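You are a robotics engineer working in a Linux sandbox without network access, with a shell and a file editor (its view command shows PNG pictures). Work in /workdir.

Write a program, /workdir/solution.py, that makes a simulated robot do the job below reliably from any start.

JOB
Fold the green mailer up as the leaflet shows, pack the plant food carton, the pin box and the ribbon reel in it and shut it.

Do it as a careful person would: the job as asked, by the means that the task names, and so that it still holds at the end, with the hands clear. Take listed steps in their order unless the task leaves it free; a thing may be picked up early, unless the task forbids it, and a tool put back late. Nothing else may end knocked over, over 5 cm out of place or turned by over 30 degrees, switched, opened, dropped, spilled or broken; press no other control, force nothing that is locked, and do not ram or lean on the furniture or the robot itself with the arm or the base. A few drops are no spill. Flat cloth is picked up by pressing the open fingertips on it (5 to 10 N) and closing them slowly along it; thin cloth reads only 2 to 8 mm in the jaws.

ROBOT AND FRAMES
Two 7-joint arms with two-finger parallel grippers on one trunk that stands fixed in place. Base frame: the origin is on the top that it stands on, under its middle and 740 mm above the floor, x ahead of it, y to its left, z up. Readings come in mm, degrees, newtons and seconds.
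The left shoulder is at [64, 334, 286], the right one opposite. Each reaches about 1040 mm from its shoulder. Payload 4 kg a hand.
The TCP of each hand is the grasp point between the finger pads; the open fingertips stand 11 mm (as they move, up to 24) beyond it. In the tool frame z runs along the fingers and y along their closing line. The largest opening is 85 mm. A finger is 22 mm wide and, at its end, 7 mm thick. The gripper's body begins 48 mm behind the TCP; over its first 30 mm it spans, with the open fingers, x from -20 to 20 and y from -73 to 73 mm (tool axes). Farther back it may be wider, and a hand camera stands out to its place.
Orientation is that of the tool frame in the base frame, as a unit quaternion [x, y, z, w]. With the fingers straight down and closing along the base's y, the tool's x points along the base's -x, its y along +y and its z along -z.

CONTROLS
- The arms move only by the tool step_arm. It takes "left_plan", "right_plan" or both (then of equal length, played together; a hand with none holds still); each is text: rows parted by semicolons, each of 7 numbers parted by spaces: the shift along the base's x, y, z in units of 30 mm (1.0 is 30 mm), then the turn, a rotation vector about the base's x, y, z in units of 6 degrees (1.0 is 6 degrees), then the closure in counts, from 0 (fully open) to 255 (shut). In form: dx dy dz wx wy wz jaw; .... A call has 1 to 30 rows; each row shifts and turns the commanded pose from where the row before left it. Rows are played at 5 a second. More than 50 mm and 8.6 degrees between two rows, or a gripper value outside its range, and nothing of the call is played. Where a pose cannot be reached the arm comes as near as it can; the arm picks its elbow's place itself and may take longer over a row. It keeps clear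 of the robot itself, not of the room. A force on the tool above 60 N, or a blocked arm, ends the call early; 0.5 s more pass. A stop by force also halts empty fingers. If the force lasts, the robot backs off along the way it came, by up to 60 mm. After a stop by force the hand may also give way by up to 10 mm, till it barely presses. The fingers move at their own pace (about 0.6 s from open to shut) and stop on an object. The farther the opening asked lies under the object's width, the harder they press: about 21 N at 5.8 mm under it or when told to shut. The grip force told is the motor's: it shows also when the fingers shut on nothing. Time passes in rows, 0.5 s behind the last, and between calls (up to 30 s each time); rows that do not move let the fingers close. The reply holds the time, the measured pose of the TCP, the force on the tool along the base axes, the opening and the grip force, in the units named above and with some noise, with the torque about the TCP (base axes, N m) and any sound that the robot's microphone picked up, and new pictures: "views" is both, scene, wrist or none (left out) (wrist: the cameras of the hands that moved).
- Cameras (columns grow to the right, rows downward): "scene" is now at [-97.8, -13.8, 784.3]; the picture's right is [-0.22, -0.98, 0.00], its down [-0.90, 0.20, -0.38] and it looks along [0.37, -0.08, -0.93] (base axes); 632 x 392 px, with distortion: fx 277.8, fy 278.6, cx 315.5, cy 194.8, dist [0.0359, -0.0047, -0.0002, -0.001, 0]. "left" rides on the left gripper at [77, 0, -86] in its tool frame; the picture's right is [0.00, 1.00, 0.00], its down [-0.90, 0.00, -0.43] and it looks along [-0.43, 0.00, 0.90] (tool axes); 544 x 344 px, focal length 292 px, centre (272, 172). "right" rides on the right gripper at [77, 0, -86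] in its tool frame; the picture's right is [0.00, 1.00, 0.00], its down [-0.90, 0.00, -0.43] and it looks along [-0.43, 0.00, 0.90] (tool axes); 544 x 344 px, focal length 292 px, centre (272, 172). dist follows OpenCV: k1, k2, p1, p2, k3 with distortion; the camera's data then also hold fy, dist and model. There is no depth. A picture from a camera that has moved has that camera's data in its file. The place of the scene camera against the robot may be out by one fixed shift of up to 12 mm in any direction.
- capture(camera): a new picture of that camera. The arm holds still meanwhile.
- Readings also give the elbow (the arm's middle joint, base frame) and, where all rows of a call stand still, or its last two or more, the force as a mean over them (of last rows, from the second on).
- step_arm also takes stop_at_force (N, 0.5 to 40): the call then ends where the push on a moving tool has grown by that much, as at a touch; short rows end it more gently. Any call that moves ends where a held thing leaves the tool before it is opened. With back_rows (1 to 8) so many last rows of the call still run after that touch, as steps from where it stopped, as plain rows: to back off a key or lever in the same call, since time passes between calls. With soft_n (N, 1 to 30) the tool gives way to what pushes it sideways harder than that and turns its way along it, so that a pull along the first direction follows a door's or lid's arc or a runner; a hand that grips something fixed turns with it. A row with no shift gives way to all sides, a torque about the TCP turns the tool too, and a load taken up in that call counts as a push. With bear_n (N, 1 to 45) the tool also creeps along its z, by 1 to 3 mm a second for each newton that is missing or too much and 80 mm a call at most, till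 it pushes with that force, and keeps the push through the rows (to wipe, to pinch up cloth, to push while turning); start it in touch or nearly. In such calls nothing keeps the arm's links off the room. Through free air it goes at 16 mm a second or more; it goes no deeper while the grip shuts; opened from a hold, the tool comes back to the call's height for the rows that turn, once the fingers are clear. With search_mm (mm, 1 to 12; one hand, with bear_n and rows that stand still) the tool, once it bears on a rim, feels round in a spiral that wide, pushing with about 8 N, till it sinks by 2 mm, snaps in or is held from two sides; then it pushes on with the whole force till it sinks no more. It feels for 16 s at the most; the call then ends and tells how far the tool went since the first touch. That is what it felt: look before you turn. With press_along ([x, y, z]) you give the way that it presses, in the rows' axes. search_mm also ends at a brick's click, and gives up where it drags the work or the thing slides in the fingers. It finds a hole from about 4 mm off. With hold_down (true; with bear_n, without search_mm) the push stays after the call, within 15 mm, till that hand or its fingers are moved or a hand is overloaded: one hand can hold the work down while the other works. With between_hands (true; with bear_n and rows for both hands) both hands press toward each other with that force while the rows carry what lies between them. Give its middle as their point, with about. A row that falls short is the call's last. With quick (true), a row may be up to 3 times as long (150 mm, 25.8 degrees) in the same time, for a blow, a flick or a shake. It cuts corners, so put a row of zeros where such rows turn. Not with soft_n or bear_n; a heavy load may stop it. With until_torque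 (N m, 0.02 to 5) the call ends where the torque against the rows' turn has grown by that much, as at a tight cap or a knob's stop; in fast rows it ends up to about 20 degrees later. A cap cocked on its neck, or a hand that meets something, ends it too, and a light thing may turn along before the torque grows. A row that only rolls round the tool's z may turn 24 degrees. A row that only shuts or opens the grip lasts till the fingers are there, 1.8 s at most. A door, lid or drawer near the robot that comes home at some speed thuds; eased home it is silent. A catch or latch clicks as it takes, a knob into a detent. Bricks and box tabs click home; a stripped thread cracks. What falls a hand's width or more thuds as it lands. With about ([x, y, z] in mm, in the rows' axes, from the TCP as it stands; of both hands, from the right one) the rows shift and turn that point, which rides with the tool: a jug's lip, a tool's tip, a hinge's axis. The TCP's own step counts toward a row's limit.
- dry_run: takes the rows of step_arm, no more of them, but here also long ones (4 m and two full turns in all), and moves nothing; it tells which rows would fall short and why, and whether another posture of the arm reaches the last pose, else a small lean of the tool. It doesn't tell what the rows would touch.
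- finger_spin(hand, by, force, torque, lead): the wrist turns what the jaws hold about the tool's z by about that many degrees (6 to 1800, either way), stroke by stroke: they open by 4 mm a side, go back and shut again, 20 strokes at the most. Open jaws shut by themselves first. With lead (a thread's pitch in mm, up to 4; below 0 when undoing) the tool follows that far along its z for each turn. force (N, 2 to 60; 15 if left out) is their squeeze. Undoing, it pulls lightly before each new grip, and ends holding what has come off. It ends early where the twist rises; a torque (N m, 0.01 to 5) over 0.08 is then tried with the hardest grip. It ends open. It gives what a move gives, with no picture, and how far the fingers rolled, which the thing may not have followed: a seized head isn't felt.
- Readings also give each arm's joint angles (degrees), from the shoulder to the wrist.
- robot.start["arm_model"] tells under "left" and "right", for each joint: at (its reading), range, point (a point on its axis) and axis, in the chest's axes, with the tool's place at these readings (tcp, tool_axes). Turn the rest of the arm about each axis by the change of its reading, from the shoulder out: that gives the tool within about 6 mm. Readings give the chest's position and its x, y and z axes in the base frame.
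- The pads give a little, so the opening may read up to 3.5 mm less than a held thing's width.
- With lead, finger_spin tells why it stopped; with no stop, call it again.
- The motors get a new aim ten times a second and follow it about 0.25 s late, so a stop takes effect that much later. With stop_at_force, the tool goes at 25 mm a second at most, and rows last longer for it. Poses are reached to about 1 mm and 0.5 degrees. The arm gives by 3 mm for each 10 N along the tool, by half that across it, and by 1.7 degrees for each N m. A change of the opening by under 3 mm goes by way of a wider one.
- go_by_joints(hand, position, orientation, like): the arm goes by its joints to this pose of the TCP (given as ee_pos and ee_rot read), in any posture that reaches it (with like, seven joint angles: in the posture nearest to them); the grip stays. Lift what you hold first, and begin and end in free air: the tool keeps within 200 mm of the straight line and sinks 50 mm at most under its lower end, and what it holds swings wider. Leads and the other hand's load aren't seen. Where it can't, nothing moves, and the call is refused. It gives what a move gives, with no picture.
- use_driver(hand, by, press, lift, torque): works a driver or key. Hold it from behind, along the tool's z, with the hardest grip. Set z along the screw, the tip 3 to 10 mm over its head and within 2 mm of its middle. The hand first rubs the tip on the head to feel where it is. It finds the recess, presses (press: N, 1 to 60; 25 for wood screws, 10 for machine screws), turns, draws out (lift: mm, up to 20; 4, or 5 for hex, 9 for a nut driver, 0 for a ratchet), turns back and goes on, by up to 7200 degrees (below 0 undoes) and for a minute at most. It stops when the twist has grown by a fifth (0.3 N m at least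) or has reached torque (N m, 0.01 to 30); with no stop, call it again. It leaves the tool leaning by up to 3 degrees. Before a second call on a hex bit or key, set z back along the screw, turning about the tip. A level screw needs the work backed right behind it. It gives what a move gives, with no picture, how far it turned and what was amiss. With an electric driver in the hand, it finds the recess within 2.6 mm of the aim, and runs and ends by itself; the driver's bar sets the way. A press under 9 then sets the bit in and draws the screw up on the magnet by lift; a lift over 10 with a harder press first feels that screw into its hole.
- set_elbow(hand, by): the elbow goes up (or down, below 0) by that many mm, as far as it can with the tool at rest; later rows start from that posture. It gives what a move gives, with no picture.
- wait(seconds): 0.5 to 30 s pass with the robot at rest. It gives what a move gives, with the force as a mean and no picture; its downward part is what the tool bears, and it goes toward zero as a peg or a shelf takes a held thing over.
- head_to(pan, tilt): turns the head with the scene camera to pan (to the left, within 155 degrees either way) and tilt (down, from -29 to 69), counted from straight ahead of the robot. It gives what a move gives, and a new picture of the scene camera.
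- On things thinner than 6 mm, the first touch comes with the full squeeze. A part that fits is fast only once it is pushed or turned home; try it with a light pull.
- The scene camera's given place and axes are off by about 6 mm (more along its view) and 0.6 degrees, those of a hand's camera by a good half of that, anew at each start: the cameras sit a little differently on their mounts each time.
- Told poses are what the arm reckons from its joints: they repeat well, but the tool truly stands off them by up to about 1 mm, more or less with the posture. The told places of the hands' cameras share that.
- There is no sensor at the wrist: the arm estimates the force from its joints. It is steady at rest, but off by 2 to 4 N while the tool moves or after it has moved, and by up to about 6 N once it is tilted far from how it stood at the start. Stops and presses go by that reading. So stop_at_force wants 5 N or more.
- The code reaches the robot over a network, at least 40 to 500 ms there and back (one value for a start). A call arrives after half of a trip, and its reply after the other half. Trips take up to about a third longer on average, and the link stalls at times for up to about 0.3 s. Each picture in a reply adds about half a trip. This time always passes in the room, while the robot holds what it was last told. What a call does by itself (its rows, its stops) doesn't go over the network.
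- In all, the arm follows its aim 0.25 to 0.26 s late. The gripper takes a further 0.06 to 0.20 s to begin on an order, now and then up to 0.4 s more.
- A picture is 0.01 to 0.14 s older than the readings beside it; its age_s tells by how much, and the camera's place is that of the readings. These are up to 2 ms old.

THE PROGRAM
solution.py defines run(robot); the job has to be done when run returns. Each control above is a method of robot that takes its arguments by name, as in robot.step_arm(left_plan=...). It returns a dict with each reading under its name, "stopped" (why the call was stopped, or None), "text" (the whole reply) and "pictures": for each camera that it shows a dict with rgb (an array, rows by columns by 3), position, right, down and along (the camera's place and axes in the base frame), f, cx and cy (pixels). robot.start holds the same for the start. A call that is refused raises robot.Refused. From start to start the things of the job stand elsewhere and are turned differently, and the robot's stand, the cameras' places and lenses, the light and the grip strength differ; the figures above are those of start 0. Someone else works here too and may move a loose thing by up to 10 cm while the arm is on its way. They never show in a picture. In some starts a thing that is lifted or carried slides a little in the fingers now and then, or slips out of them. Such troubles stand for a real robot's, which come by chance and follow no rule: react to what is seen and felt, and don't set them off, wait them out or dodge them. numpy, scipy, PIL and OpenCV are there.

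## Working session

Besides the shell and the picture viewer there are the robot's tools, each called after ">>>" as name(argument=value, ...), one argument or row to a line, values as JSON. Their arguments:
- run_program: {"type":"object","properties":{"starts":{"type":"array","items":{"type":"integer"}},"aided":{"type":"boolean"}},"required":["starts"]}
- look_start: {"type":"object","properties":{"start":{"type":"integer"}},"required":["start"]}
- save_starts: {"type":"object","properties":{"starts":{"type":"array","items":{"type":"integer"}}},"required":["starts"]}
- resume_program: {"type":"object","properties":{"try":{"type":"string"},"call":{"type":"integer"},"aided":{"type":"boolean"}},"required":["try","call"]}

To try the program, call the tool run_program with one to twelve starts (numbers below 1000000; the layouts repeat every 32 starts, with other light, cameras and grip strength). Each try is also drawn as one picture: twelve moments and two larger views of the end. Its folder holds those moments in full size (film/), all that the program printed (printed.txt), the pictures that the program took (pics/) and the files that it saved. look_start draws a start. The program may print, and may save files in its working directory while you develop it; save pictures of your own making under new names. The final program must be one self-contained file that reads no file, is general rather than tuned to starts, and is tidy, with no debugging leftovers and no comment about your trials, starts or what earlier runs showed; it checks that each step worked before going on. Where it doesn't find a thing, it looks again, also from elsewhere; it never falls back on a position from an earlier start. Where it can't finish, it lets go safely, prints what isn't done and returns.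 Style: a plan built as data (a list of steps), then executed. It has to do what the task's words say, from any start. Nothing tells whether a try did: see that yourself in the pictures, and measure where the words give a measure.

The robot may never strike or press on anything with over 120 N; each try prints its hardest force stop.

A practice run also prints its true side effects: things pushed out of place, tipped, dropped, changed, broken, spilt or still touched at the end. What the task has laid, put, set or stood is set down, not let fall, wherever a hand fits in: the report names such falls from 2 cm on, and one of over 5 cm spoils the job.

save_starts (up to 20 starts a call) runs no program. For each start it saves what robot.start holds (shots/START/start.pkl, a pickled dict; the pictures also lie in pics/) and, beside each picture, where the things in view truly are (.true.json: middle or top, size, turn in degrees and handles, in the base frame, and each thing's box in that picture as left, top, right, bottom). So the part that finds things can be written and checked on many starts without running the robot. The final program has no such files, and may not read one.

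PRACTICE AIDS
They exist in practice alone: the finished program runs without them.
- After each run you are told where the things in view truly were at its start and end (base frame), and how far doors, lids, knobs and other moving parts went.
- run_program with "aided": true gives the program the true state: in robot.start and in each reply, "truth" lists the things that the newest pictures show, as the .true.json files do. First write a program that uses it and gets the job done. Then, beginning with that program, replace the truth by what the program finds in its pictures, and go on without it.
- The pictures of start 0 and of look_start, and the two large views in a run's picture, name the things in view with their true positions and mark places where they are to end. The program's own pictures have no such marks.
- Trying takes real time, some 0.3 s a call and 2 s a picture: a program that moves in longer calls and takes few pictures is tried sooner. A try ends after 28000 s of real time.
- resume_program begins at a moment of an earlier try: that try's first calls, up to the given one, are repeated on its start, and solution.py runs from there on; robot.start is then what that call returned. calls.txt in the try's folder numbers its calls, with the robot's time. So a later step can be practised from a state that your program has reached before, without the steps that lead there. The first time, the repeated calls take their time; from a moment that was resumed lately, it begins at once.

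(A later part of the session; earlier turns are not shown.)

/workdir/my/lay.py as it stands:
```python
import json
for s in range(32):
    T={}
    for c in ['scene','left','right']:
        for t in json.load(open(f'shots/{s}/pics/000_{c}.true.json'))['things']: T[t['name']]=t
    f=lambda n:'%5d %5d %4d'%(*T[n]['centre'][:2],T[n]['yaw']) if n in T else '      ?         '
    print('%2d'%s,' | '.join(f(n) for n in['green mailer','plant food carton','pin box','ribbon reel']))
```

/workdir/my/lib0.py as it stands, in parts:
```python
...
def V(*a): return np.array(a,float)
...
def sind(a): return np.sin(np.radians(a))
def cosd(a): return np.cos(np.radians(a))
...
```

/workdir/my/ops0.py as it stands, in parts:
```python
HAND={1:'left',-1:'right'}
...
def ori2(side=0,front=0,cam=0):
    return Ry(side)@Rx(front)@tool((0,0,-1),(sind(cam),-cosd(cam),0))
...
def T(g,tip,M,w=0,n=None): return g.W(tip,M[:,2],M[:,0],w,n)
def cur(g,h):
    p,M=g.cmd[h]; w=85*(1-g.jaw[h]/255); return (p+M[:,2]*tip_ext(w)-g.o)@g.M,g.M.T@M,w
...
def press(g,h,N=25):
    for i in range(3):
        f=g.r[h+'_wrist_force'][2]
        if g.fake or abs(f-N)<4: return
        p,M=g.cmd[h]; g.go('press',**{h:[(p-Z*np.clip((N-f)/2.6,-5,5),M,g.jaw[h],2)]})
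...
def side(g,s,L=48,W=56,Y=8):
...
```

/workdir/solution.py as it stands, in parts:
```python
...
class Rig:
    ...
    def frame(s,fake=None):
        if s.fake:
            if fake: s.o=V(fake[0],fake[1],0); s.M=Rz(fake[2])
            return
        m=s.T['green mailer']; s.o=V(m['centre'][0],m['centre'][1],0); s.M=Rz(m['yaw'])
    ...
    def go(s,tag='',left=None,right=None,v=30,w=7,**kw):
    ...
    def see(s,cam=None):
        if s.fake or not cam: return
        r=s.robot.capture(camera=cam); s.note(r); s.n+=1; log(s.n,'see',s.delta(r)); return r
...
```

```bash
cd /workdir && cat my/ops0.py && cat my/e2.py && cat my/mk.sh my/last.sh my/chk.sh
```

```text
HAND={1:'left',-1:'right'}
def ori(side=0,front=0,cam=0):
    """top of tool leans to +X by side, to the front by front; camera looks from the front, turned toward +X by cam"""
    z=-unit([np.tan(np.radians(side)),-np.tan(np.radians(front)),1])
    return R.align_vectors([z],[[0,0,-1]])[0].as_matrix()@tool((0,0,-1),(sind(cam),-cosd(cam),0))
def ori2(side=0,front=0,cam=0):
    return Ry(side)@Rx(front)@tool((0,0,-1),(sind(cam),-cosd(cam),0))
def ext(M,n,w=0): return 11*abs(M[:,0]@n)+(6+w/2)*abs(M[:,1]@n)
Z=V(0,0,1)
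def T(g,tip,M,w=0,n=None): return g.W(tip,M[:,2],M[:,0],w,n)
def cur(g,h):
    p,M=g.cmd[h]; w=85*(1-g.jaw[h]/255); return (p+M[:,2]*tip_ext(w)-g.o)@g.M,g.M.T@M,w
def up(g,h,z=110):
    t,M,w=cur(g,h); return T(g,(t[0],t[1],max(z,t[2])),M,w)
def hold(g,x,y,M,w=70,press=8):
    z=3+ext(M,Z,w)
    return [T(g,(x,y,110),M,w),T(g,(x,y,z+12),M,w),T(g,(x,y,z-press),M,w,4)]
def touch(M,n,w=0): return 11*np.tanh(8*M[:,0]@n)*M[:,0]+(6+w/2)*np.tanh(8*M[:,1]@n)*M[:,1]
def fold(g,hinge,out,Rr,M,to,top=65,r=None,a0=9):
    hinge=V(*hinge,1.5); out=V(*out,0); r=r or Rr-13
    def P(a,r,n=None):
        nn=out*sind(a)-Z*cosd(a); c=hinge+r*(out*cosd(a)+Z*sind(a))+1.5*nn
        t=c+touch(M,nn if a>90 else out); t[2]=max(t[2],ext(M,Z)+4)
        return T(g,t,M,0,n)
    f=[P(top,Rr+8),P(45,Rr+14),P(a0,Rr+10),P(a0+3,Rr-6)]+[P(a,np.interp(a,[20,70,100],[Rr-10,r-6,r])) for a in np.linspace(22,to,12)]
    b=[P(a,r) for a in np.linspace(to,to*0.6-8,5)[1:]]+[P(to*0.6-12,Rr+25)]
    return f,b
def dwell(g,t=3):
    if not g.fake: g.robot.wait(seconds=t); g.n+=1
def front_ear(g,s,to=152):
    h=HAND[s]; M=ori(0,10)
    def P(a,r=None):
        d=V(s*cosd(a),sind(a),0); n=V(s*sind(a),-cosd(a),0); r=r or np.interp(a,[0,60,120],[41,44,38])
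        z=np.interp(a,[15,45],[22,35]); y=np.interp(a,[40,90,150],[-57,-62,-70])
        return T(g,V(s*90,y,z)+d*r+n*1.5+touch(M,n)*V(1,1,0),M)
    p=T(g,(s*131,-112,22),M)
    g.go('ear',**{h:[(p[0]+Z*80,*p[1:]),p]+[P(a) for a in np.linspace(-10,45,6)]}); g.see()
    g.go('ear',**{h:[P(a) for a in np.linspace(55,to,10)]}); dwell(g); g.see()
    g.go('back',**{h:[P(a) for a in np.linspace(to,80,5)[1:]]}); g.go('up',**{h:[up(g,h)]})
def ready(g):
    P={}
    for h,s in(('left',1),('right',-1)):
        p,M=g.cmd[h]; d=np.sign(g.r[h+'_joint angles'][6])*s; q=V(400,s*300,330)
        P[h]=[(p+(q-p)*k/3,Rz(60*k*d)@M,0,None) for k in(1,2,3)]
    g.go('ready',w=8.3,**P)
def press(g,h,N=25):
    for i in range(3):
        f=g.r[h+'_wrist_force'][2]
        if g.fake or abs(f-N)<4: return
        p,M=g.cmd[h]; g.go('press',**{h:[(p-Z*np.clip((N-f)/2.6,-5,5),M,g.jaw[h],2)]})
def lift(g,h,name,hinge,out,Rr,M,top=62,over=3):
    hinge=V(*hinge,0); out=V(*out,0)
    def P(u,z,n=None): return T(g,hinge+out*(u+ext(M,out))+Z*(z+ext(M,Z)),M,0,n)
    g.go(name+' feel',**{h:[P(Rr+8,100),P(Rr+8,12),P(Rr+6,-2,3),P(Rr-4,-2,4)]})
    p,N=g.meas(h); u=((p+N[:,2]*tip_ext(0)-g.o)@g.M-hinge)@out-ext(M,out); log('edge',round(u,1))
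    r=u-over
    g.go(name+' lift',**{h:[P(r,-2)]+[P(r*cosd(a),-2+r*sind(a)+2*sind(a)) for a in [3,7,12]+list(np.linspace(18,top,7))]}); g.see()
def crease(g,h,name,hinge,out,Rr,M,to,hinge2=None,M2=None,over=3):
    lift(g,h,name,hinge,out,Rr,M,over=over)
    f0,b=fold(g,hinge,out,Rr,M,to)
    f,b=fold(g,hinge2 or hinge,out,Rr,M if M2 is None else M2,to)
    g.go(name+' fold',**{h:f0[:2]+f[1:]}); dwell(g); g.see()
    g.go(name+' back',**{h:b+[(b[-1][0]+Z*20,*b[-1][1:])]})
def drag(g,h,at,goal,M,N=15,v=10):
    g.go('hold',**{h:hold(g,*at,M,85,N/3)}); press(g,h,N)
    t,M,w=cur(g,h); o0=g.o.copy(); a0=np.degrees(np.arctan2(g.M[1,0],g.M[0,0])); W=[]
    for k in np.linspace(0,1,5)[1:]:
        g.o=o0+(V(*goal[:2],0)-o0)*k; g.M=Rz(a0+(goal[2]-a0)*k); W.append(T(g,t,M,w))
    g.go('drag',v=v,**{h:W}); g.see(); g.frame()

def carry(g,h,goal,v=20):
    t,M,w=cur(g,h); o0=g.o.copy(); a0=np.degrees(np.arctan2(g.M[1,0],g.M[0,0])); W=[]
    for k in np.linspace(0,1,5)[1:]:
        g.o=o0+(V(*goal[:2],0)-o0)*k; g.M=Rz(a0+(goal[2]-a0)*k); W.append(T(g,t,M,w))
    g.go('carry',v=v,**{h:W}); g.see()
def by_ear(g,s,goal):
    h=HAND[s]; M=ori(0,25); t=V(s*91,92,26)
    g.go('pinch',**{h:[T(g,t+Z*60,M,40),T(g,t,M,40),T(g,t,M,0,4),T(g,t,M,0,2)]})
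    carry(g,h,goal)
    g.go('let go',**{h:[T(g,t,M,30,3),T(g,t+Z*50,M,30)]}); g.see(); g.frame()
def back_wall(g,s,hh=17,over=6):
    h=HAND[s]
    def P(a,o,n=None):
        M=ori(0,np.interp(a,[0,60],[3,18])); k=np.interp(a,[30,80],[hh,25])
        v=65-o; c=V(s*90.5,56.5+v*cosd(a)-k*sind(a),1.5+v*sind(a)+k*cosd(a))
        return T(g,c-M[:,0]*11,M,0,n)
    p=P(0,-10)
    g.go('behind',**{h:[(p[0]+Z*55,*p[1:]),p,P(0,over-2,3)]})
    g.go('raise',**{h:[P(a,over) for a in np.linspace(5,95,19)]})
def side(g,s,L=48,W=56,Y=8):
    h=HAND[s]
    def P(a,b,w=W,off=0,n=None):
        M=ori(0,np.interp(a,[30,90],[18,28]))
        d=lambda t:V(s*cosd(t),0,sind(t))
        c=V(s*93.2,Y,1.5)+69*d(a)+7*d(a+np.clip(b-60,0,90))+1.5*d(a+b-90)
        c=c+L*d(a+b) if a+b>90 else c+66*d(a+b)-(66-L)*Z
        x=np.interp(a+b,[170,190],[7,0])
        return T(g,c+V(s*(x+w/2+off),0,ext(M,Z)),M,w,n)
    def Q(b):
        x=86.2+L*cosd(90+b)+1.5*cosd(b)
        return P(90,b,min(W,max(95.5-x,0)))
    p=P(0,22,off=10)
    g.go('under',**{h:[(p[0]+Z*90,*p[1:]),p,P(0,25),P(0,33),P(0,42),P(0,50),P(5,55),P(12,60),P(20,60),P(30,60)]})
    g.go('wall',**{h:[P(a,60) for a in np.linspace(38,91,8)]})
    g.go('over',**{h:[P(91,b) for b in(70,80,90)]})
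    g.go('over',**{h:[Q(b) for b in (100,110,120,130)]})
    g.go('down',**{h:[Q(b) for b in np.linspace(137,160,4)]})
    g.go('down',**{h:[Q(b) for b in np.linspace(165,180,4)]})
    t,M,w=cur(g,h)
    for z in(21,18,15,12,9,6,3):
        g.go('deeper',**{h:[T(g,(s*89.7,Y,z),M,9,2)]})
        if g.r[h+'_wrist_force'][2]>25: break
    g.go('pinch',**{h:[T(g,(s*89.7,Y,z),M,0,4)]})
def take_ear(g,s,goal):
    h=HAND[s]; o=HAND[-s]; M=ori(0,15); t=V(s*90,28,10)
    g.go('take',**{h:[T(g,t+V(0,-22,82),M,30),T(g,t,M,30),T(g,t,M,0,4),T(g,t,M,0,2)]})
    u,N,w=cur(g,o); g.go('off',**{o:[T(g,u+V(0,-8,30),N),T(g,u+V(-s*260,-60,70),N,56)]})
    carry(g,h,goal)
    g.go('down',**{h:[T(g,t-Z*12,M,0,3)]}); press(g,h,30)
def upright(g,s):
    h=HAND[s]; M=ori(0,10)
    g.go('upright',**{h:[T(g,(s*75,-122,100),M),T(g,(s*75,-122,44),M),T(g,(s*75,-76,46),M),T(g,(s*75,-67,46),M,0,3)]}); g.see()
    g.go('back',**{h:[T(g,(s*75,-85,50),M),T(g,(s*75,-90,100),M)]}); g.see()
def rest(g,d):
    A=HAND[d]; B=HAND[-d]
    g.frame()
    g.go('aside',**{A:[T(g,(d*330,-170,150),ori(0,10),60)]})
    by_ear(g,-d,(305,142*d,90))
    g.go('hold',**{A:hold(g,23*d,0,ori(0,12),50)}); press(g,A,36)
    g.frame(); back_wall(g,-d); press(g,B,18); g.see('scene'); need(g,'back wall',80)
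    g.go('up',**{A:[up(g,A,20),T(g,(d*30,0,50),ori(0,15),40),T(g,(d*50,0,90),ori(0,15),30)]}); g.frame()
    take_ear(g,d,(235,0,90)); g.see(B); g.frame()
    side(g,-d); g.see(B)
def need(g,name,lo):
    if not g.fake and g.T[name]['now']<lo: log('FAILED',name); raise SystemExit
def run(robot):
    d=-1
    g=Rig(robot); g.frame((252,-53,93)); ready(g); M=ori(0,25)
    g.go('shove',right=[T(g,(-265,-30,60),M),T(g,(-265,-30,10),M),T(g,(-440,-20,10),M),T(g,(-420,-30,120),M)],left=[T(g,(310,-10,60),M),T(g,(310,-10,10),M),T(g,(440,-10,10),M),T(g,(400,-60,120),M)])
    drag(g,'right',(0,10),(200,20,93),ori(0,0),15,10)
    if g.fake: g.frame((214,-8,92))
    g.go('up',right=[up(g,'right',100)])
    for s in(d,-d):
        g.frame(); h=HAND[s]; o=HAND[-s]
        g.go('aside',**{h:[T(g,(s*150,-140,130),ori(0,0))]})
        g.go('hold',**{o:hold(g,-s*66,32,ori(0,3),60)}); press(g,o,36)
        if s==d:
            lift(g,h,'front',(22*s,-56.5),(0,-1),69,ori(0,0),over=8); need(g,'front wall',45); g.frame()
            f0,b=fold(g,(22*s,-56.5),(0,-1),69,ori(0,0),150); f,b=fold(g,(72*s,-56.5),(0,-1),69,ori(15*s,15),153)
            g.go('fold',**{h:f0[:2]+f[1:]}); dwell(g,7); g.go('back',**{h:b})
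        g.frame(); front_ear(g,s,158)
        if s!=d: upright(g,s)
        lift(g,h,'inner',(s*169.2,0),(s,0),66,ori(0,22),70,over=4)
        t,M,w=cur(g,h); g.go('up',**{h:[T(g,t+V(s*6,0,10),M),T(g,t+V(s*10,0,40),M)]})
        crease(g,h,'bear',(s*90,75),(s,0),50,ori(0,30),162,(s*90,68),ori(s*8,30),over=4)
        g.go('up',**{o:[up(g,o)]}); g.see('scene')
    rest(g,d)
cd /workdir
if [ -n "$2" ]; then python3 -c "
L=[eval(l) for l in open('runs/$2/cmd.txt')]; r=[x for x in L if x[0]<=$3][-1]; r[0]=$3; print('RES=',r)" > solution.py; else echo RES=None > solution.py; fi
cat my/lib0.py my/ops0.py my/${1:-e2}.py >> solution.py
cd /workdir; date +%T; d=$(ls -d runs/*/ | tail -1); cat $d/log.txt | sed 's/ q([^)]*)//g; s/\.0//g; s/ tilt 0//' | cut -c1-420
cd /workdir; python3 my/fake.py $1 | awk '{p=0;for(i=1;i<=NF;i++){if($i=="gap"&&$(i+1)<8)p=1; if($i=="mast"&&$(i+1)<10)p=1; if($i~/:D/&&substr($i,4)+0<255)p=1}; if(p)print}'
```

View /workdir/start0/pics/000_scene.png

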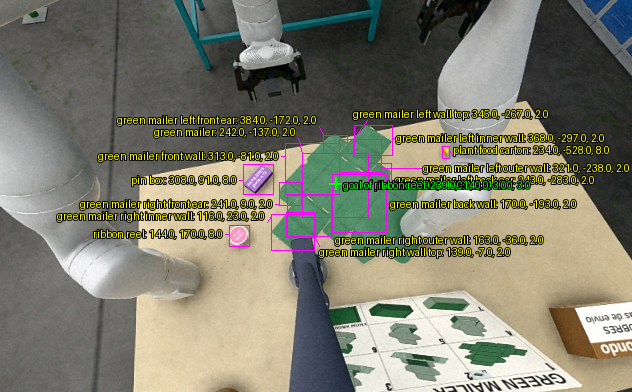

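```bash
cd /workdir && ls runs/027_start27 runs/027_start27/film runs/027_start27/pics && sh my/last.sh | tail -32; cat my/fake.py
```

```text
runs/027_start27:
calls.txt
cmd.txt
film
film.png
log.txt
pics
printed.txt
solution.py

runs/027_start27/film:
00_0s.png
01_16s.png
02_34s.png
03_54s.png
04_73s.png
05_86s.png
06_105s.png
07_120s.png
08_135s.png
09_154s.png
10_176s.png
11_191s.png

runs/027_start27/pics:
000_left.json
000_left.png
000_right.json
000_right.png
000_scene.json
000_scene.png
040_scene.json
040_scene.png
069_scene.json
069_scene.png
080_scene.json
080_scene.png
087_left.json
087_left.png
104_left.json
104_left.png
50 up* t=135 | l (104,71,96) e(0,0,0) F(-2,1,1) w0 | r (-66,33,110) e(0,1,0) F(0,-1,0) w60 >   
51 see 
52 aside t=138 | r (-331,-170,149) e(-1,0,-1) F(-1,-1,0) w60 >   
53 pinch t=142 | l (91,92,26) e(0,0,0) F(-1,1,1) w3 >  @=211,-9,2,92,0  
54 carry t=145 | l (91,92,26) e(0,0,0) F(-2,0,0) w3 >  @=304,-141,2,90,0  
55 let go t=147 | l (90,92,76) e(-1,0,0) F(-1,1,1) w30 >   
56 hold t=150 | r (-23,0,4) e(0,0,7) F(-1,1,19) w51 >   
57 press t=152 | r (-23,0,4) e(0,0,11) F(-1,3,33) w53 >   
58 behind t=154 | l (90,132,19) e(0,3,0) F(0,7,2) w0 | (r F(-1,3,32)) >   
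59 raise t=158 | l (89,38,68) e(-1,1,6) F(0,6,15) w0 | (r F(-2,1,32)) >  @=306,-140,2,89,0 RBE=92 BW=92 L=-6  
60 see 
61 up t=160 | (l F(0,6,15)) | r (-51,0,90) e(-1,0,0) F(-1,0,0) w30 >   
62 take t=164 | (l F(-1,5,15)) | r (-91,28,9) e(-1,0,-1) F(-1,-2,1) w3 >   
63 off t=167 | l (349,-20,132) e(0,0,0) F(-1,-1,1) w56 >  L=-1  
64 carry t=169 | r (-90,27,10) e(0,0,0) F(-2,-1,3) w3 >  L=-9  
65 down t=170 | r (-90,27,9) e(0,-1,11) F(-3,1,32) w3 >   
66 see  @=275,-44,2,57,0 RBE=87
67 under t=174 | l (195,8,91) e(0,0,0) F(0,-1,-2) w56 | (r F(-3,-1,32)) >  RIW=55 RWT=11 ROW=30  
68 wall t=176 | l (85,8,107) e(-1,0,0) F(1,1,2) w56 | (r F(-2,0,30)) >  RIW=57 RLW=-3 ROW=84 RBE=89  
69 over t=177 | l (77,5,89) e(6,-2,7) F(14,3,17) w57 | (r F(-5,-4,29)) >  RIW=73 RWT=13  
70 over t=179 | l (72,7,48) e(-1,0,0) F(-1,0,0) w48 | (r F(-5,-2,24)) >  @=272,-45,2,59,0 RIW=119 RWT=10 ROW=88  
71 down t=181 | l (80,8,33) e(-2,0,2) F(-4,1,5) w28 | (r F(-3,-2,23)) >  RIW=137 ROW=90 RWT=18 RFE=90  
72 down t=182 | l (87,8,28) e(-3,0,0) F(-9,1,2) w14 | (r F(-3,-1,23)) >  RIW=127 RWT=45  
73 deeper t=184 | l (89,8,25) e(-1,0,4) F(-4,1,9) w11 | (r F(-3,-2,27)) >  RIW=122 RWT=56  
74 deeper t=184 | l (89,7,20) e(0,-1,2) F(-5,0,6) w10 | (r F(-3,-1,21)) >  RIW=121 RWT=58  
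75 deeper t=185 | l (90,7,17) e(0,-1,2) F(-2,-1,5) w10 | (r F(-3,-2,27)) >   
76 deeper t=186 | l (89,7,15) e(0,-1,3) F(-1,0,9) w10 | (r F(-3,-1,21)) >  RWT=60  
77 deeper t=187 | l (89,6,14) e(0,-1,6) F(-3,0,14) w10 | (r F(-2,-1,22)) >  RIW=118  
78 deeper t=188 | l (90,6,14) e(0,-2,8) F(-3,1,20) w10 | (r F(-2,-2,27)) >  RIW=113 RWT=67  
79 deeper t=189 | l (90,6,13) e(0,-2,10) F(-2,3,25) w10 | (r F(-2,-2,27)) >  RLW=-1  
80 pinch t=191 | l (90,4,13) e(0,-3,10) F(-1,6,23) w10 | (r F(-1,-2,25)) >  @=274,-44,2,58,0 RWT=69  
81 see  L=-7
"""kinematic stand-in for the robot: reports reach and clearance margins"""
import numpy as np, pickle, sys, runpy
from scipy.spatial.transform import Rotation as R
SH={'left':np.array([60,330,285.6]),'right':np.array([60,-330,285.6])}
def unit(v): return v/np.linalg.norm(v)
def arm(h,p,M):
    Wc=p-309.4*M[:,2]; d=Wc-SH[h]; D=np.linalg.norm(d); u=d/D
    up=unit(np.array([0,0,1.])-u*u[2]); c=np.clip((420.8**2+D*D-314.3**2)/(2*420.8*D),-1,1)
    E=SH[h]+420.8*(c*u+np.sqrt(1-c*c)*up); f=unit(Wc-E); n=np.cross(up,u)
    q6=np.degrees(np.arccos(np.clip(f@M[:,2],-1,1))); a6=unit(np.cross(f,M[:,2]))
    q5=np.degrees(np.arctan2(np.cross(n,a6)@f,n@a6))
    out=np.cross(M[:,2],a6); q7=np.degrees(np.arctan2(np.cross(out,M[:,0])@M[:,2],out@M[:,0]))
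    return D,q5,q6,q7,E,Wc
def spheres(h,p,M,w):
    D,q5,q6,q7,E,Wc=arm(h,p,M); s=w/2
    L=[(0,k*(s+4),8,12) for k in(1,-1)]+[(0,k*(s+18),-28,18) for k in(1,-1)]+[(0,k*48,-62,24) for k in(1,-1)]+[(0,0,z,44) for z in(-100,-135,-170,-205,-240,-275,-309)]+[(72,0,-92,26),(55,25,-165,25),(55,-25,-165,25)]
    L=np.array(L,float); o=[np.c_[p+L[:,:3]@M.T,L[:,3]]]
    for a,b in((Wc,E),(E,SH[h])): o.append(np.c_[np.linspace(a,b,9),np.full(9,48)])
    return np.vstack(o)
class Fake:
    class Refused(Exception): pass
    def __init__(s,st):
        s.start=pickle.load(open(f'shots/{st}/start.pkl','rb')); s.s=dict(s.start); s.fake=True; s.info=''
    def pose(s,h): return np.array(s.s[h+'_ee_pos']),R.from_quat(s.s[h+'_ee_rot']).as_matrix()
    def step_arm(s,left_plan=None,right_plan=None,**k):
        P={h:[list(map(float,r.split())) for r in t.split(';')] for h,t in(('left',left_plan),('right',right_plan)) if t}
        Q={h:[] for h in P}; gap=[];mast=[];leaf=[]
        for i in range(len(next(iter(P.values())))):
            for h in P:
                r=np.array(P[h][i]); p,M=s.pose(h); p=p+r[:3]*30; M=R.from_rotvec(r[3:6]*6,degrees=True).as_matrix()@M
                s.s[h+'_ee_pos']=p; s.s[h+'_ee_rot']=R.from_matrix(M).as_quat(); s.s[h+'_grip_width']=85*(1-r[6]/255); Q[h].append(arm(h,p,M)[:4])
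            A,B=[spheres(h,*s.pose(h),s.s[h+'_grip_width']) for h in SH]
            gap.append((np.linalg.norm(A[:,None,:3]-B[None,:,:3],axis=2)-A[:,None,3]-B[None,:,3]).min())
            C=np.vstack([A,B]); mast.append((np.hypot(C[:,0],C[:,1])-C[:,3]-np.where(C[:,2]-C[:,3]<125,75,25)).min())
            Cl=C[C[:,2]-C[:,3]<270]; leaf.append(((345+0.6*Cl[:,2]-Cl[:,0])/1.17-Cl[:,3]).min() if len(Cl) else 999)
            s.s['clock']+=0.2
        s.s['clock']=round(s.s['clock']+0.8,1)
        s.info=' '.join(f"{h[0]}:D{min(q[0] for q in Q[h]):.0f} q5 {max((q[1] for q in Q[h]),key=abs):.0f} q6 {min(q[2] for q in Q[h]):.0f}-{max(q[2] for q in Q[h]):.0f} q7 {max((q[3] for q in Q[h]),key=abs):.0f}" for h in P)+f" gap {min(gap):.0f} mast {min(mast):.0f} leaf {min(leaf):.0f}"
        return dict(s.s)
if __name__=='__main__':
    runpy.run_path('solution.py')['run'](Fake(int(sys.argv[1]))); print(open('log.txt').read())
```

View /workdir/runs/027_start27/film.png

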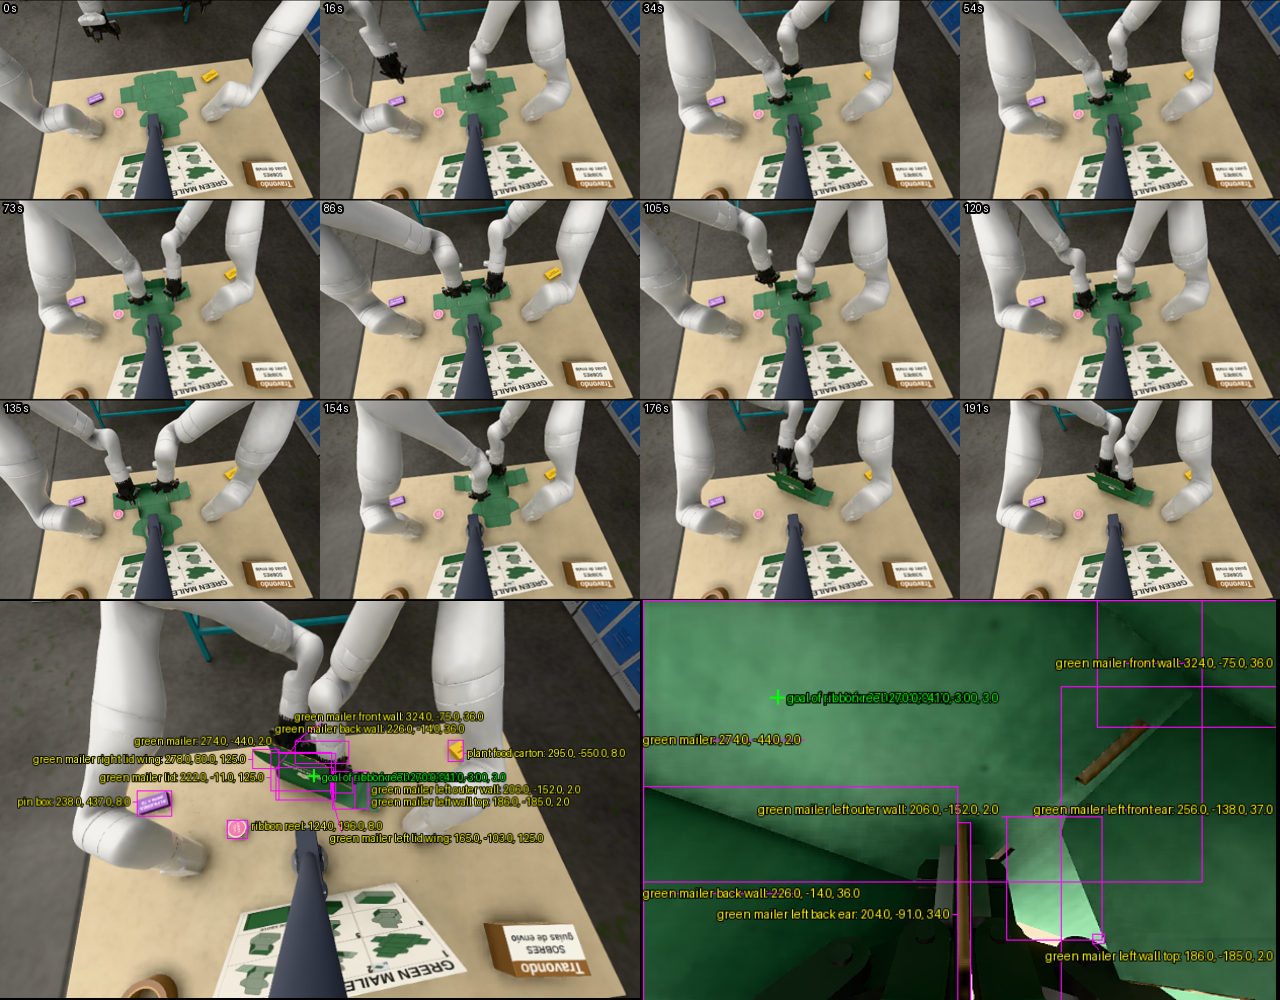

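```bash
cd /workdir && python3 my/lay.py; python3 my/tab.py; cat my/tab.py
```

```text
 0   242  -137  128 |   234  -528 -173 |   308    91  -49 |   144   170  125
 1   179   -11  101 |   177  -536  132 |   329    94  -80 |   253   281   44
 2   226   -25  108 |   264  -346  118 |   206   395  125 |   217   263  122
 3   254  -255   96 |    80  -550  147 |   266   106 -128 |    22   128  -20
 4    77   152  -86 |   274   437    3 |    16  -197  -39 |   221   -61  -45
 5   280  -165   98 |   207  -521  -33 |    91   104   81 |   154   202  -60
 6    99  -161  -88 |    53   168   -6 |   348  -404  152 |   233  -358  -30
 7   114   164 -112 |   154   589  -37 |   125  -137  157 |   326  -139 -125
 8   122  -160  -99 |   177   154   -5 |   198  -422  -63 |    86  -553  118
 9   233   -23  109 |   260  -382 -154 |    35   201  176 |   164   289  128
10   128   156  -78 |   315   410  126 |   138  -167 -108 |   288  -129   87
11   193  -280  -84 |   301    16   66 |   110  -693  158 |       ?         
12   244   109   71 |   259  -309 -102 |   260   429   59 |   397   261 -141
13   302    46  101 |   280  -257  113 |   234   349  159 |   385   280 -112
14   108   141  -89 |   284   470   74 |   126  -207 -147 |   279   -46  -79
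15   165   117 -119 |   188   444   50 |    36  -164    8 |   215  -169  179
16   164  -141   57 |   181  -430 -157 |   182   142  -27 |    20   192   69
17   121   165  -79 |       ?          |   127  -145  154 |   292   -12  -77
18   289  -157  110 |   262  -545  119 |   335    81  -29 |   148   205  -44
19   177   -71  125 |    50  -564   22 |   245   139  158 |    23   200   80
20   140   149  -63 |   299   421  167 |   211  -168 -125 |    94  -125  112
21   210  -434  -59 |   138   -96   14 |   460  -675  -77 |   518  -433   64
22   114  -156  -82 |   150   164 -127 |   327  -341  -59 |   225  -427 -158
23   215  -272   81 |    35  -595  -53 |   242    74  -21 |    38    94  107
24   181    71 -122 |   263   433  116 |   155  -216   10 |   335  -197   70
25   291    86  111 |   134  -206  102 |   342   364  156 |    75   231  146
26   203  -443  -65 |    15  -127 -122 |   519  -592    4 |   521  -448  144
27   252   -53   93 |   298  -399  116 |   242   330  108 |   133   195  179
28   210   204 -113 |   144   573  -99 |   129  -150  172 |   267   -32  157
29   108  -161  -99 |    60   176  -59 |    43  -536  177 |   322  -419 -155
30   247  -178   65 |   225  -613  -62 |   207   148  -52 |   109    88  -85
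31   223   -81   67 |   261  -443   42 |   351   204 -158 |   183   228   83
import pickle,json,numpy as np,cv2
def proj(p,P):
    P=P-p['position'];z=P@p['along'];x=P@p['right']/z;y=P@p['down']/z
    k1,k2,p1,p2,k3=p.get('dist',[0]*5);r2=x*x+y*y;f=1+k1*r2+k2*r2**2+k3*r2**3
    xd=x*f+2*p1*x*y+p2*(r2+2*x*x);yd=y*f+p1*(r2+2*y*y)+2*p2*x*y
    u=xd*p['f']+p['cx'];v=yd*p.get('fy',p['f'])+p['cy'];bad=(z<=0)|(r2>2.2)
    u[bad]=-1;v[bad]=-1
    return u.astype('f'),v.astype('f')
ims=[]
for s in range(32):
    d=pickle.load(open(f'shots/{s}/start.pkl','rb'));p=d['pictures']['scene']
    Y,X=np.meshgrid(np.arange(750,-750,-5.),np.arange(750,-250,-5.))
    o=cv2.remap(p['rgb'][...,::-1].copy(),*proj(p,np.stack([X,Y,0*X],-1)),cv2.INTER_LINEAR)
    for x in (0,200,400,600): cv2.line(o,(0,(750-x)//5),(300,(750-x)//5),(0,0,255),1)
    cv2.line(o,(150,0),(150,200),(0,0,255),1)
    cv2.putText(o,str(s),(3,20),0,0.7,(255,255,0),2);ims.append(o)
A=[0,1,2,3,5,9,12,13,16,18,19,23,25,27,30,31];B=[s for s in range(32) if s not in A]
ims=[ims[s] for s in A]+[ims[0]*0]*2+[ims[s] for s in B]+[ims[0]*0]*2
cv2.imwrite('my/a.png',np.vstack([np.hstack(ims[i:i+6]) for i in range(0,36,6)]))
```

View /workdir/my/a.png

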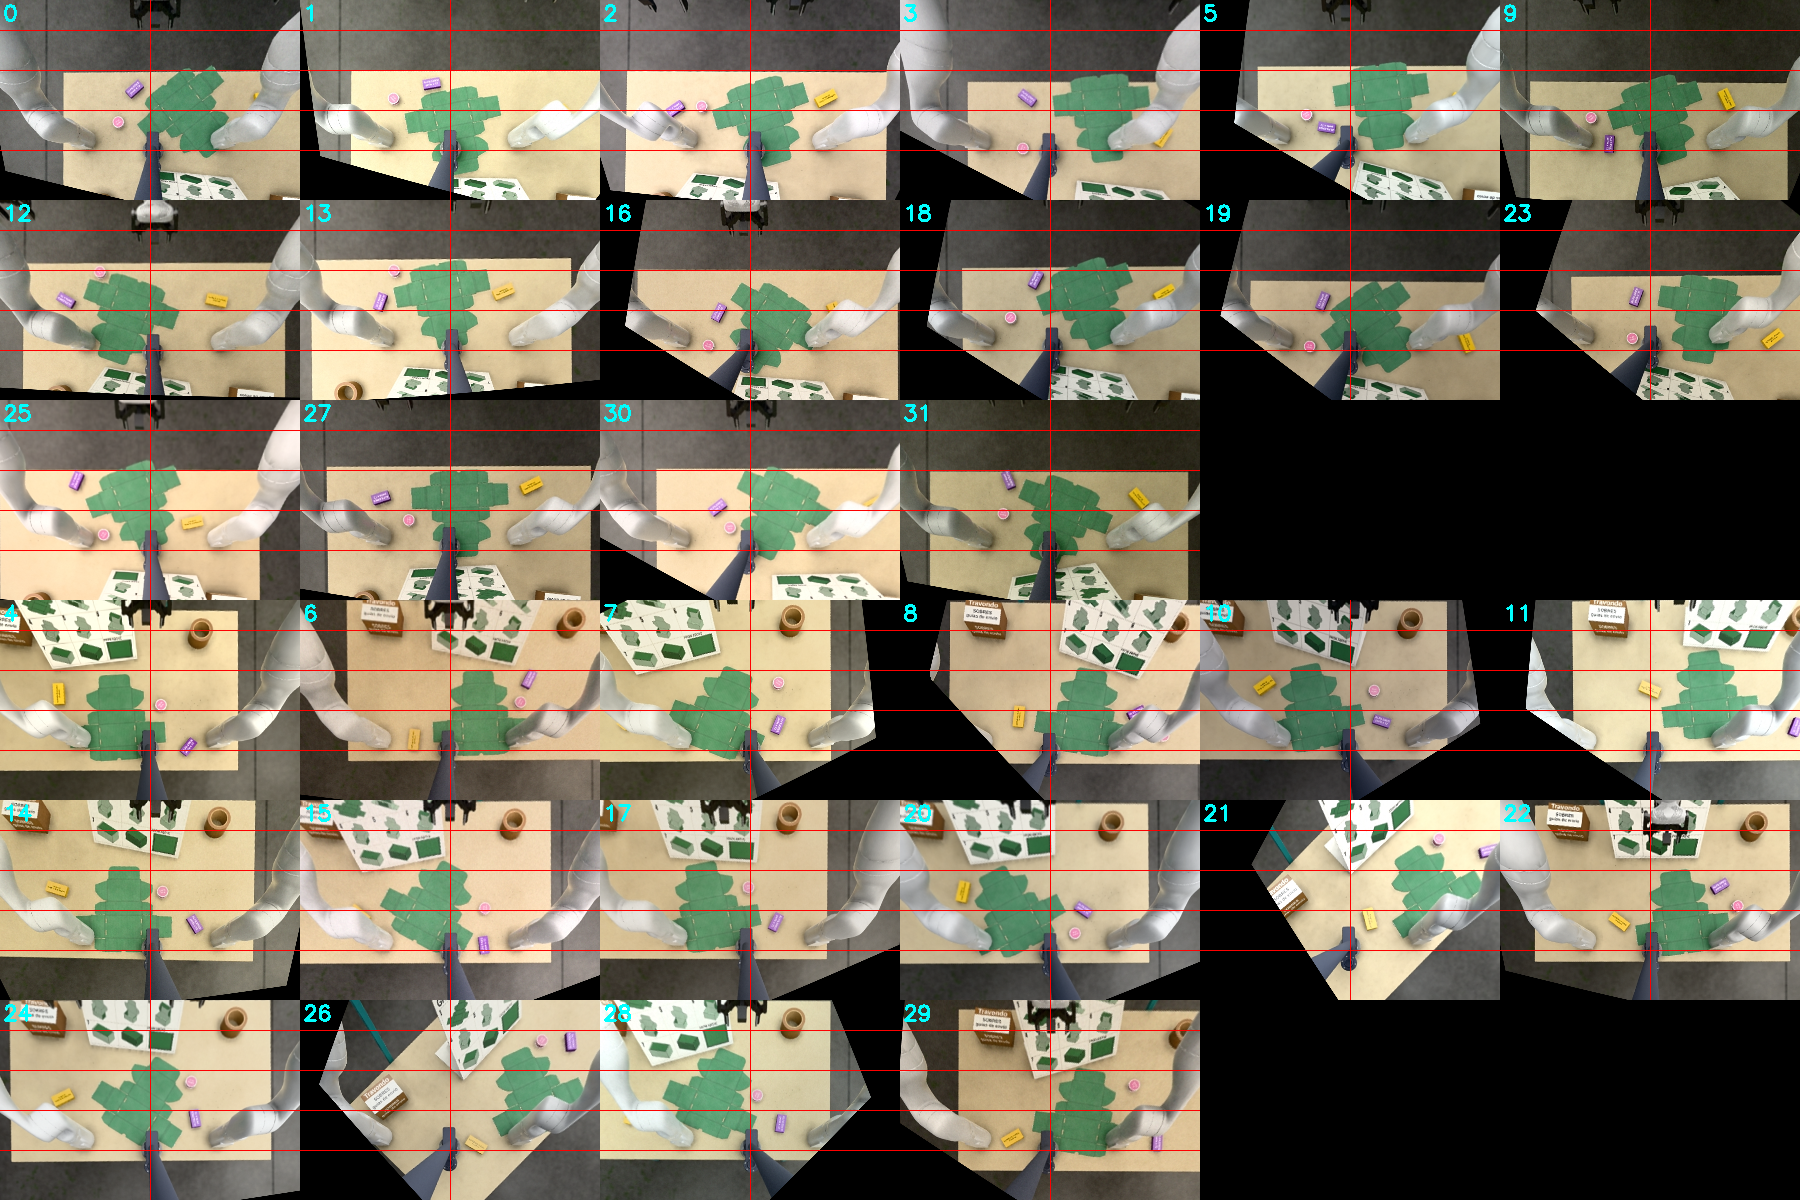

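```bash
cd /workdir && python3 - <<'E'
s=open('my/ops0.py').read()
s=s.replace("""    for z in(21,18,15,12,9,6,3):
        g.go('deeper',**{h:[T(g,(s*89.7,Y,z),M,9,2)]})
        if g.r[h+'_wrist_force'][2]>25: break
    g.go('pinch',**{h:[T(g,(s*89.7,Y,z),M,0,4)]})""","""    for z in(18,10,5,2,-1,-3,-5,-7,-9):
        g.go('deeper',**{h:[T(g,(s*89.7,Y,z),M,9,2)]})
        if g.r[h+'_wrist_force'][2]>46: break
    g.go('pinch',**{h:[T(g,(s*89.7,Y,z),M,0,4)]})""")
open('my/ops0.py','w').write(s)
E
cat > my/e3.py <<'E'
def run(robot):
    d=-1; A=HAND[d]; B=HAND[-d]
    g=Rig(robot); g.see('scene'); g.frame((305,-141,90))
    t,M,w=cur(g,A); g.go('down',**{A:[T(g,t-Z*12,M,0,3)]}); press(g,A,30)
    side(g,-d); g.see(B)
    t,M,w=cur(g,B); g.go('open',**{B:[T(g,(t[0],t[1],16),M,0,3),T(g,(t[0],t[1],16),M,30,3)]}); g.see(B)
E
sh my/mk.sh e3 027_start27 63; head -c 300 solution.py; sed -n 60,66p runs/027_start27/calls.txt | cut -c1-150
```

```text
RES= [63, [([337.86147806413743, 208.4132563544247, 150.72378107000404], [[0.9510565162951538, -2.2488090844052814e-16, -0.30901699437494745], [-2.1074561977929986e-16, -1.0000000000000002, 6.883322735553209e-17], [-0.30901699437494745, 0.0, -0.9510565162951536]], 87.0), ([282.8592678850286, -229.6060 158.3 s capture
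61 159.9 s step_arm
62 163.9 s step_arm
63 166.8 s step_arm
64 169.0 s step_arm
65 170.1 s step_arm
66 170.2 s capture
```

>>> resume_program(
  try="runs/027_start27",
  call=63,
  aided=true,
)

```text
start 27: the program ran to its end; ended at 178 s after 8 calls; force stops 1, the hardest at 66 N; side effects: sample box left back ear is still touched; sample box right inner is still touched; picture: runs/028_start27/film.png
truly, at the start (base frame, mm): green mailer middle [252.0, -53.0, 2.0], turned 93.0 degrees; plant food carton middle [298.0, -399.0, 8.0], turned 116.0 degrees; green mailer inside top [248.0, -53.0, 3.0], turned 93.0 degrees; pin box middle [242.0, 330.0, 8.0], turned 108.0 degrees; ribbon reel middle [133.0, 195.0, 8.0], turned 179.0 degrees; green mailer right front ear middle [337.0, 66.0, 2.0], turned to -0.0 degrees (shut 90.0, open 0.0); green mailer right inner wall middle [243.0, 150.0, 2.0], turned to 0.0 degrees (shut 90.0, open 0.0); green mailer right wall top middle [245.0, 113.0, 2.0], turned to 0.0 degrees (shut 90.0, open 0.0); green mailer right outer wall middle [247.0, 75.0, 2.0], turned to -0.0 degrees (shut 90.0, open 0.0); green mailer front wall middle [343.0, -49.0, 2.0], turned to 0.0 degrees (shut 90.0, open 0.0); green mailer left front ear middle [347.0, -164.0, 2.0], turned to -0.0 degrees (shut 90.0, open 0.0); green mailer left inner wall middle [261.0, -256.0, 2.0], turned to 0.0 degrees (shut 90.0, open 0.0); green mailer right back ear middle [158.0, 58.0, 2.0], turned to 0.0 degrees (shut 90.0, open 0.0); green mailer left wall top middle [260.0, -218.0, 2.0], turned to 0.0 degrees (shut 90.0, open 0.0); green mailer left outer wall middle [258.0, -181.0, 2.0], turned to -0.0 degrees (shut 90.0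, open 0.0); green mailer back wall middle [161.0, -57.0, 2.0], turned to -0.0 degrees (shut 90.0, open 0.0)
truly, at the end (base frame, mm): green mailer middle [308.0, -142.0, 2.0], turned 88.0 degrees; plant food carton middle [295.0, -550.0, 8.0], turned 114.0 degrees; green mailer inside top [304.0, -142.0, 3.0], turned 88.0 degrees; pin box middle [238.0, 437.0, 8.0], turned 102.0 degrees; ribbon reel middle [124.0, 196.0, 8.0], turned -175.0 degrees; green mailer left back ear middle [275.0, -230.0, 34.0], turned to 91.2 degrees (shut 90.0, open 0.0); green mailer right inner wall middle [310.0, -76.0, 66.0], turned to 31.9 degrees (shut 90.0, open 0.0); green mailer left outer wall middle [304.0, -270.0, 2.0], turned to 0.5 degrees (shut 90.0, open 0.0); green mailer left front ear middle [339.0, -232.0, 36.0], turned to 91.4 degrees (shut 90.0, open 0.0); green mailer right outer wall middle [311.0, -42.0, 36.0], turned to 79.4 degrees (shut 90.0, open 0.0); green mailer right front ear middle [344.0, -55.0, 36.0], turned to 94.2 degrees (shut 90.0, open 0.0); green mailer right lid wing middle [256.0, -32.0, 125.0], turned to -1.3 degrees (shut 90.0, open 0.0); green mailer left wall top middle [303.0, -307.0, 2.0], turned to -0.1 degrees (shut 90.0, open 0.0); green mailer back wall middle [252.0, -140.0, 36.0], turned to 91.4 degrees (shut 90.0, open 0.0); green mailer lid middle [253.0, -140.0, 125.0], turned to -0.9 degrees (shut 90.0, open 0.0); green mailer left lid wing middle [250.0, -248.0, 125.0], turned to 0.3 degrees (shut 90.0, open 0.0)
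truly, parts that move: green mailer right front ear turns from 90 (shut) to 0 (open) degrees: -0 at the start, -24.6 to 160.4 on the way, 94.2 at the end; green mailer right inner wall turns from 90 (shut) to 0 (open) degrees: 0 at the start, 0 to 83.1 on the way, 31.9 at the end; green mailer right wall top turns from 90 (shut) to 0 (open) degrees: 0 at the start, 0 to 92.5 on the way, 78 at the end; green mailer right outer wall turns from 90 (shut) to 0 (open) degrees: -0 at the start, -0.1 to 81.1 on the way, 79.4 at the end; green mailer front wall turns from 90 (shut) to 0 (open) degrees: 0 at the start, 0 to 145.5 on the way, 86.1 at the end; green mailer left front ear turns from 90 (shut) to 0 (open) degrees: -0 at the start, -24.6 to 161 on the way, 91.4 at the end; green mailer left inner wall turns from 90 (shut) to 0 (open) degrees: 0 at the start, 0 to 62.6 on the way, 27.3 at the end; green mailer right back ear turns from 90 (shut) to 0 (open) degrees: 0 at the start, 0 to 157.9 on the way, 86.7 at the end
```

```bash
cd /workdir && sh my/last.sh
```

```text
16:37:15
64 see  BW=92 LIW=27 FW=86 RFE=91 RIW=26
65 down t=168 | r (-90,27,9) e(-1,0,11) F(-2,2,33) w3 >   
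66 under t=172 | l (195,8,91) e(-1,0,1) F(1,1,1) w56 | (r F(-2,1,33)) >  RIW=55 RWT=11 ROW=29  
67 wall t=174 | l (85,8,108) e(0,0,1) F(-1,0,2) w56 | (r F(-1,1,32)) >  RIW=61 RLW=-4 ROW=80 L=-4  
68 over t=175 | l (71,8,84) e(-1,1,1) F(0,1,4) w57 | (r F(-1,1,34)) >  RIW=83 ROW=81 L=-6  
70 over* t=177 | l (70,9,74) e(-2,2,25) F(5,9,55) w52 | r (-90,27,9) e(-1,0,11) F(-4,-1,32) w3 >  RIW=11 RWT=92 ROW=79 RFE=94 RLW=-1 L=-1  
71 down t=178 | l (73,9,76) e(-9,2,44) F(-1,1,9) w38 >  RIW=32 RWT=78 stopped in row 2 (left hand): the force on the tool passed its limit at 66 N (the readings are from after the stop); the commanded pose is now the measured one 
```

```bash
cd /workdir
cat >> my/ops0.py <<'E'
def side(g,s,Y=8):
    h=HAND[s]; d=lambda t:V(s*cosd(t),0,sind(t))
    def P(a,b2,b3,L,off=0,n=None):
        th=a+b2+b3; ph=np.interp(th,[205,252],[25,0]); M=ori2(s*ph,np.interp(a,[30,90],[18,28])); nn=d(th-90); e=d(-ph)
        c=V(s*(93.2+off),Y,1.5)+69*d(a)+7*d(a+b2)
        c=c+L*d(th)+nn*(1.5+11*abs(M[:,0]@nn)) if th>65 else c+66*d(th)+1.5*nn-(66-L)*d(65)
        c=c+e*np.interp(th,[150,165],[7,0])
        w=np.interp(th,[40,90],[0,26]) if th<150 else max((95-s*c[0])/cosd(ph),np.interp(th,[180,200],[26,0]))
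        return T(g,c+e*w/2,M,w,n)
    p=P(0,0,22,52,off=10)
    g.go('under',**{h:[(p[0]+Z*90,*p[1:]),p]+[P(*k) for k in((0,0,25,52),(0,0,33,50),(0,0,42,48),(0,0,50,46),(5,0,55,44),(12,3,55,40),(20,5,55,34),(30,5,55,28))]})
    g.go('wall',**{h:[P(a,8,50,np.interp(a,[30,70],[28,14])) for a in np.linspace(38,91,8)]})
    g.go('over',**{h:[P(91,20,48,14),P(91,30,48,15),P(91,42,48,16)]})
    g.go('over',**{h:[P(91,50,50,20),P(91,56,54,26),P(91,62,58,32)]})
    g.go('down',**{h:[P(91,67,63,38),P(90,72,68,43),P(90,76,74,47),P(90,80,80,49)]})
    g.go('down',**{h:[P(90,83,83,50),P(90,86,86,50),P(90,88,88,50),P(90,90,90,50)]})
    t,M,w=cur(g,h)
    g.go('pinch',**{h:[T(g,t,M,0,4)]})
    for z in(18,10,5,2,-1,-3,-5):
        g.go('deeper',**{h:[T(g,(s*89.7,Y,z),M,0,2)]})
        if g.r[h+'_wrist_force'][2]>35: break
E
sh my/mk.sh e3 027_start27 63
```

```text
(no output)
```

>>> resume_program(
  try="runs/027_start27",
  call=63,
  aided=true,
)

```text
start 27: the program ran to its end; ended at 217 s after 13 calls; force stops 0; side effects: sample box left back ear is still touched; sample box right inner is still touched; sample box right roll is still touched; picture: runs/029_start27/film.png
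truly, at the start (base frame, mm): green mailer middle [252.0, -53.0, 2.0], turned 93.0 degrees; plant food carton middle [298.0, -399.0, 8.0], turned 116.0 degrees; green mailer inside top [248.0, -53.0, 3.0], turned 93.0 degrees; pin box middle [242.0, 330.0, 8.0], turned 108.0 degrees; ribbon reel middle [133.0, 195.0, 8.0], turned 179.0 degrees; green mailer right front ear middle [337.0, 66.0, 2.0], turned to -0.0 degrees (shut 90.0, open 0.0); green mailer right inner wall middle [243.0, 150.0, 2.0], turned to 0.0 degrees (shut 90.0, open 0.0); green mailer right wall top middle [245.0, 113.0, 2.0], turned to 0.0 degrees (shut 90.0, open 0.0); green mailer right outer wall middle [247.0, 75.0, 2.0], turned to -0.0 degrees (shut 90.0, open 0.0); green mailer front wall middle [343.0, -49.0, 2.0], turned to 0.0 degrees (shut 90.0, open 0.0); green mailer left front ear middle [347.0, -164.0, 2.0], turned to -0.0 degrees (shut 90.0, open 0.0); green mailer left inner wall middle [261.0, -256.0, 2.0], turned to 0.0 degrees (shut 90.0, open 0.0); green mailer right back ear middle [158.0, 58.0, 2.0], turned to 0.0 degrees (shut 90.0, open 0.0); green mailer left wall top middle [260.0, -218.0, 2.0], turned to 0.0 degrees (shut 90.0, open 0.0); green mailer left outer wall middle [258.0, -181.0, 2.0], turned to -0.0 degrees (shut 90.0, open 0.0); green mailer back wall middle [161.0, -57.0, 2.0], turned to -0.0 degrees (shut 90.0, open 0.0)
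truly, at the end (base frame, mm): green mailer middle [315.0, -147.0, 2.0], turned 84.0 degrees; plant food carton middle [295.0, -550.0, 8.0], turned 114.0 degrees; green mailer inside top [311.0, -146.0, 3.0], turned 84.0 degrees; pin box middle [238.0, 437.0, 8.0], turned 102.0 degrees; ribbon reel middle [124.0, 196.0, 8.0], turned -175.0 degrees; green mailer left back ear middle [275.0, -230.0, 34.0], turned to 95.2 degrees (shut 90.0, open 0.0); green mailer right wall top middle [324.0, -57.0, 72.0], turned to 71.5 degrees (shut 90.0, open 0.0); green mailer right inner wall middle [323.0, -66.0, 39.0], turned to 98.7 degrees (shut 90.0, open 0.0); green mailer right outer wall middle [325.0, -54.0, 36.0], turned to 89.7 degrees (shut 90.0, open 0.0); green mailer right front ear middle [358.0, -61.0, 36.0], turned to 90.7 degrees (shut 90.0, open 0.0); green mailer left front ear middle [339.0, -239.0, 36.0], turned to 91.4 degrees (shut 90.0, open 0.0); green mailer left outer wall middle [301.0, -274.0, 2.0], turned to 0.3 degrees (shut 90.0, open 0.0); green mailer right lid wing middle [271.0, -34.0, 125.0], turned to -1.5 degrees (shut 90.0, open 0.0); green mailer left wall top middle [297.0, -312.0, 2.0], turned to -0.1 degrees (shut 90.0, open 0.0); green mailer back wall middle [259.0, -141.0, 36.0], turned to 91.2 degrees (shut 90.0, open 0.0); green mailer left lid wing middle [249.0, -248.0, 125.0], turned to 0.3 degrees (shut 90.0, open 0.0)
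truly, parts that move: green mailer right front ear turns from 90 (shut) to 0 (open) degrees: -0 at the start, -0 to 95.2 on the way, 90.7 at the end; green mailer right inner wall turns from 90 (shut) to 0 (open) degrees: 0 at the start, 0 to 104.1 on the way, 98.7 at the end; green mailer right wall top turns from 90 (shut) to 0 (open) degrees: 0 at the start, 0 to 71.5 on the way, 71.5 at the end; green mailer right outer wall turns from 90 (shut) to 0 (open) degrees: -0 at the start, -0 to 90.7 on the way, 89.7 at the end; green mailer front wall turns from 90 (shut) to 0 (open) degrees: 0 at the start, 0 to 85.7 on the way, 85.7 at the end; green mailer left front ear turns from 90 (shut) to 0 (open) degrees: -0 at the start, -0 to 91.4 on the way, 91.4 at the end; green mailer left inner wall turns from 90 (shut) to 0 (open) degrees: 0 at the start, 0 to 27.3 on the way, 27.3 at the end; green mailer right back ear turns from 90 (shut) to 0 (open) degrees: 0 at the start, 0 to 100.4 on the way, 90 at the end
```

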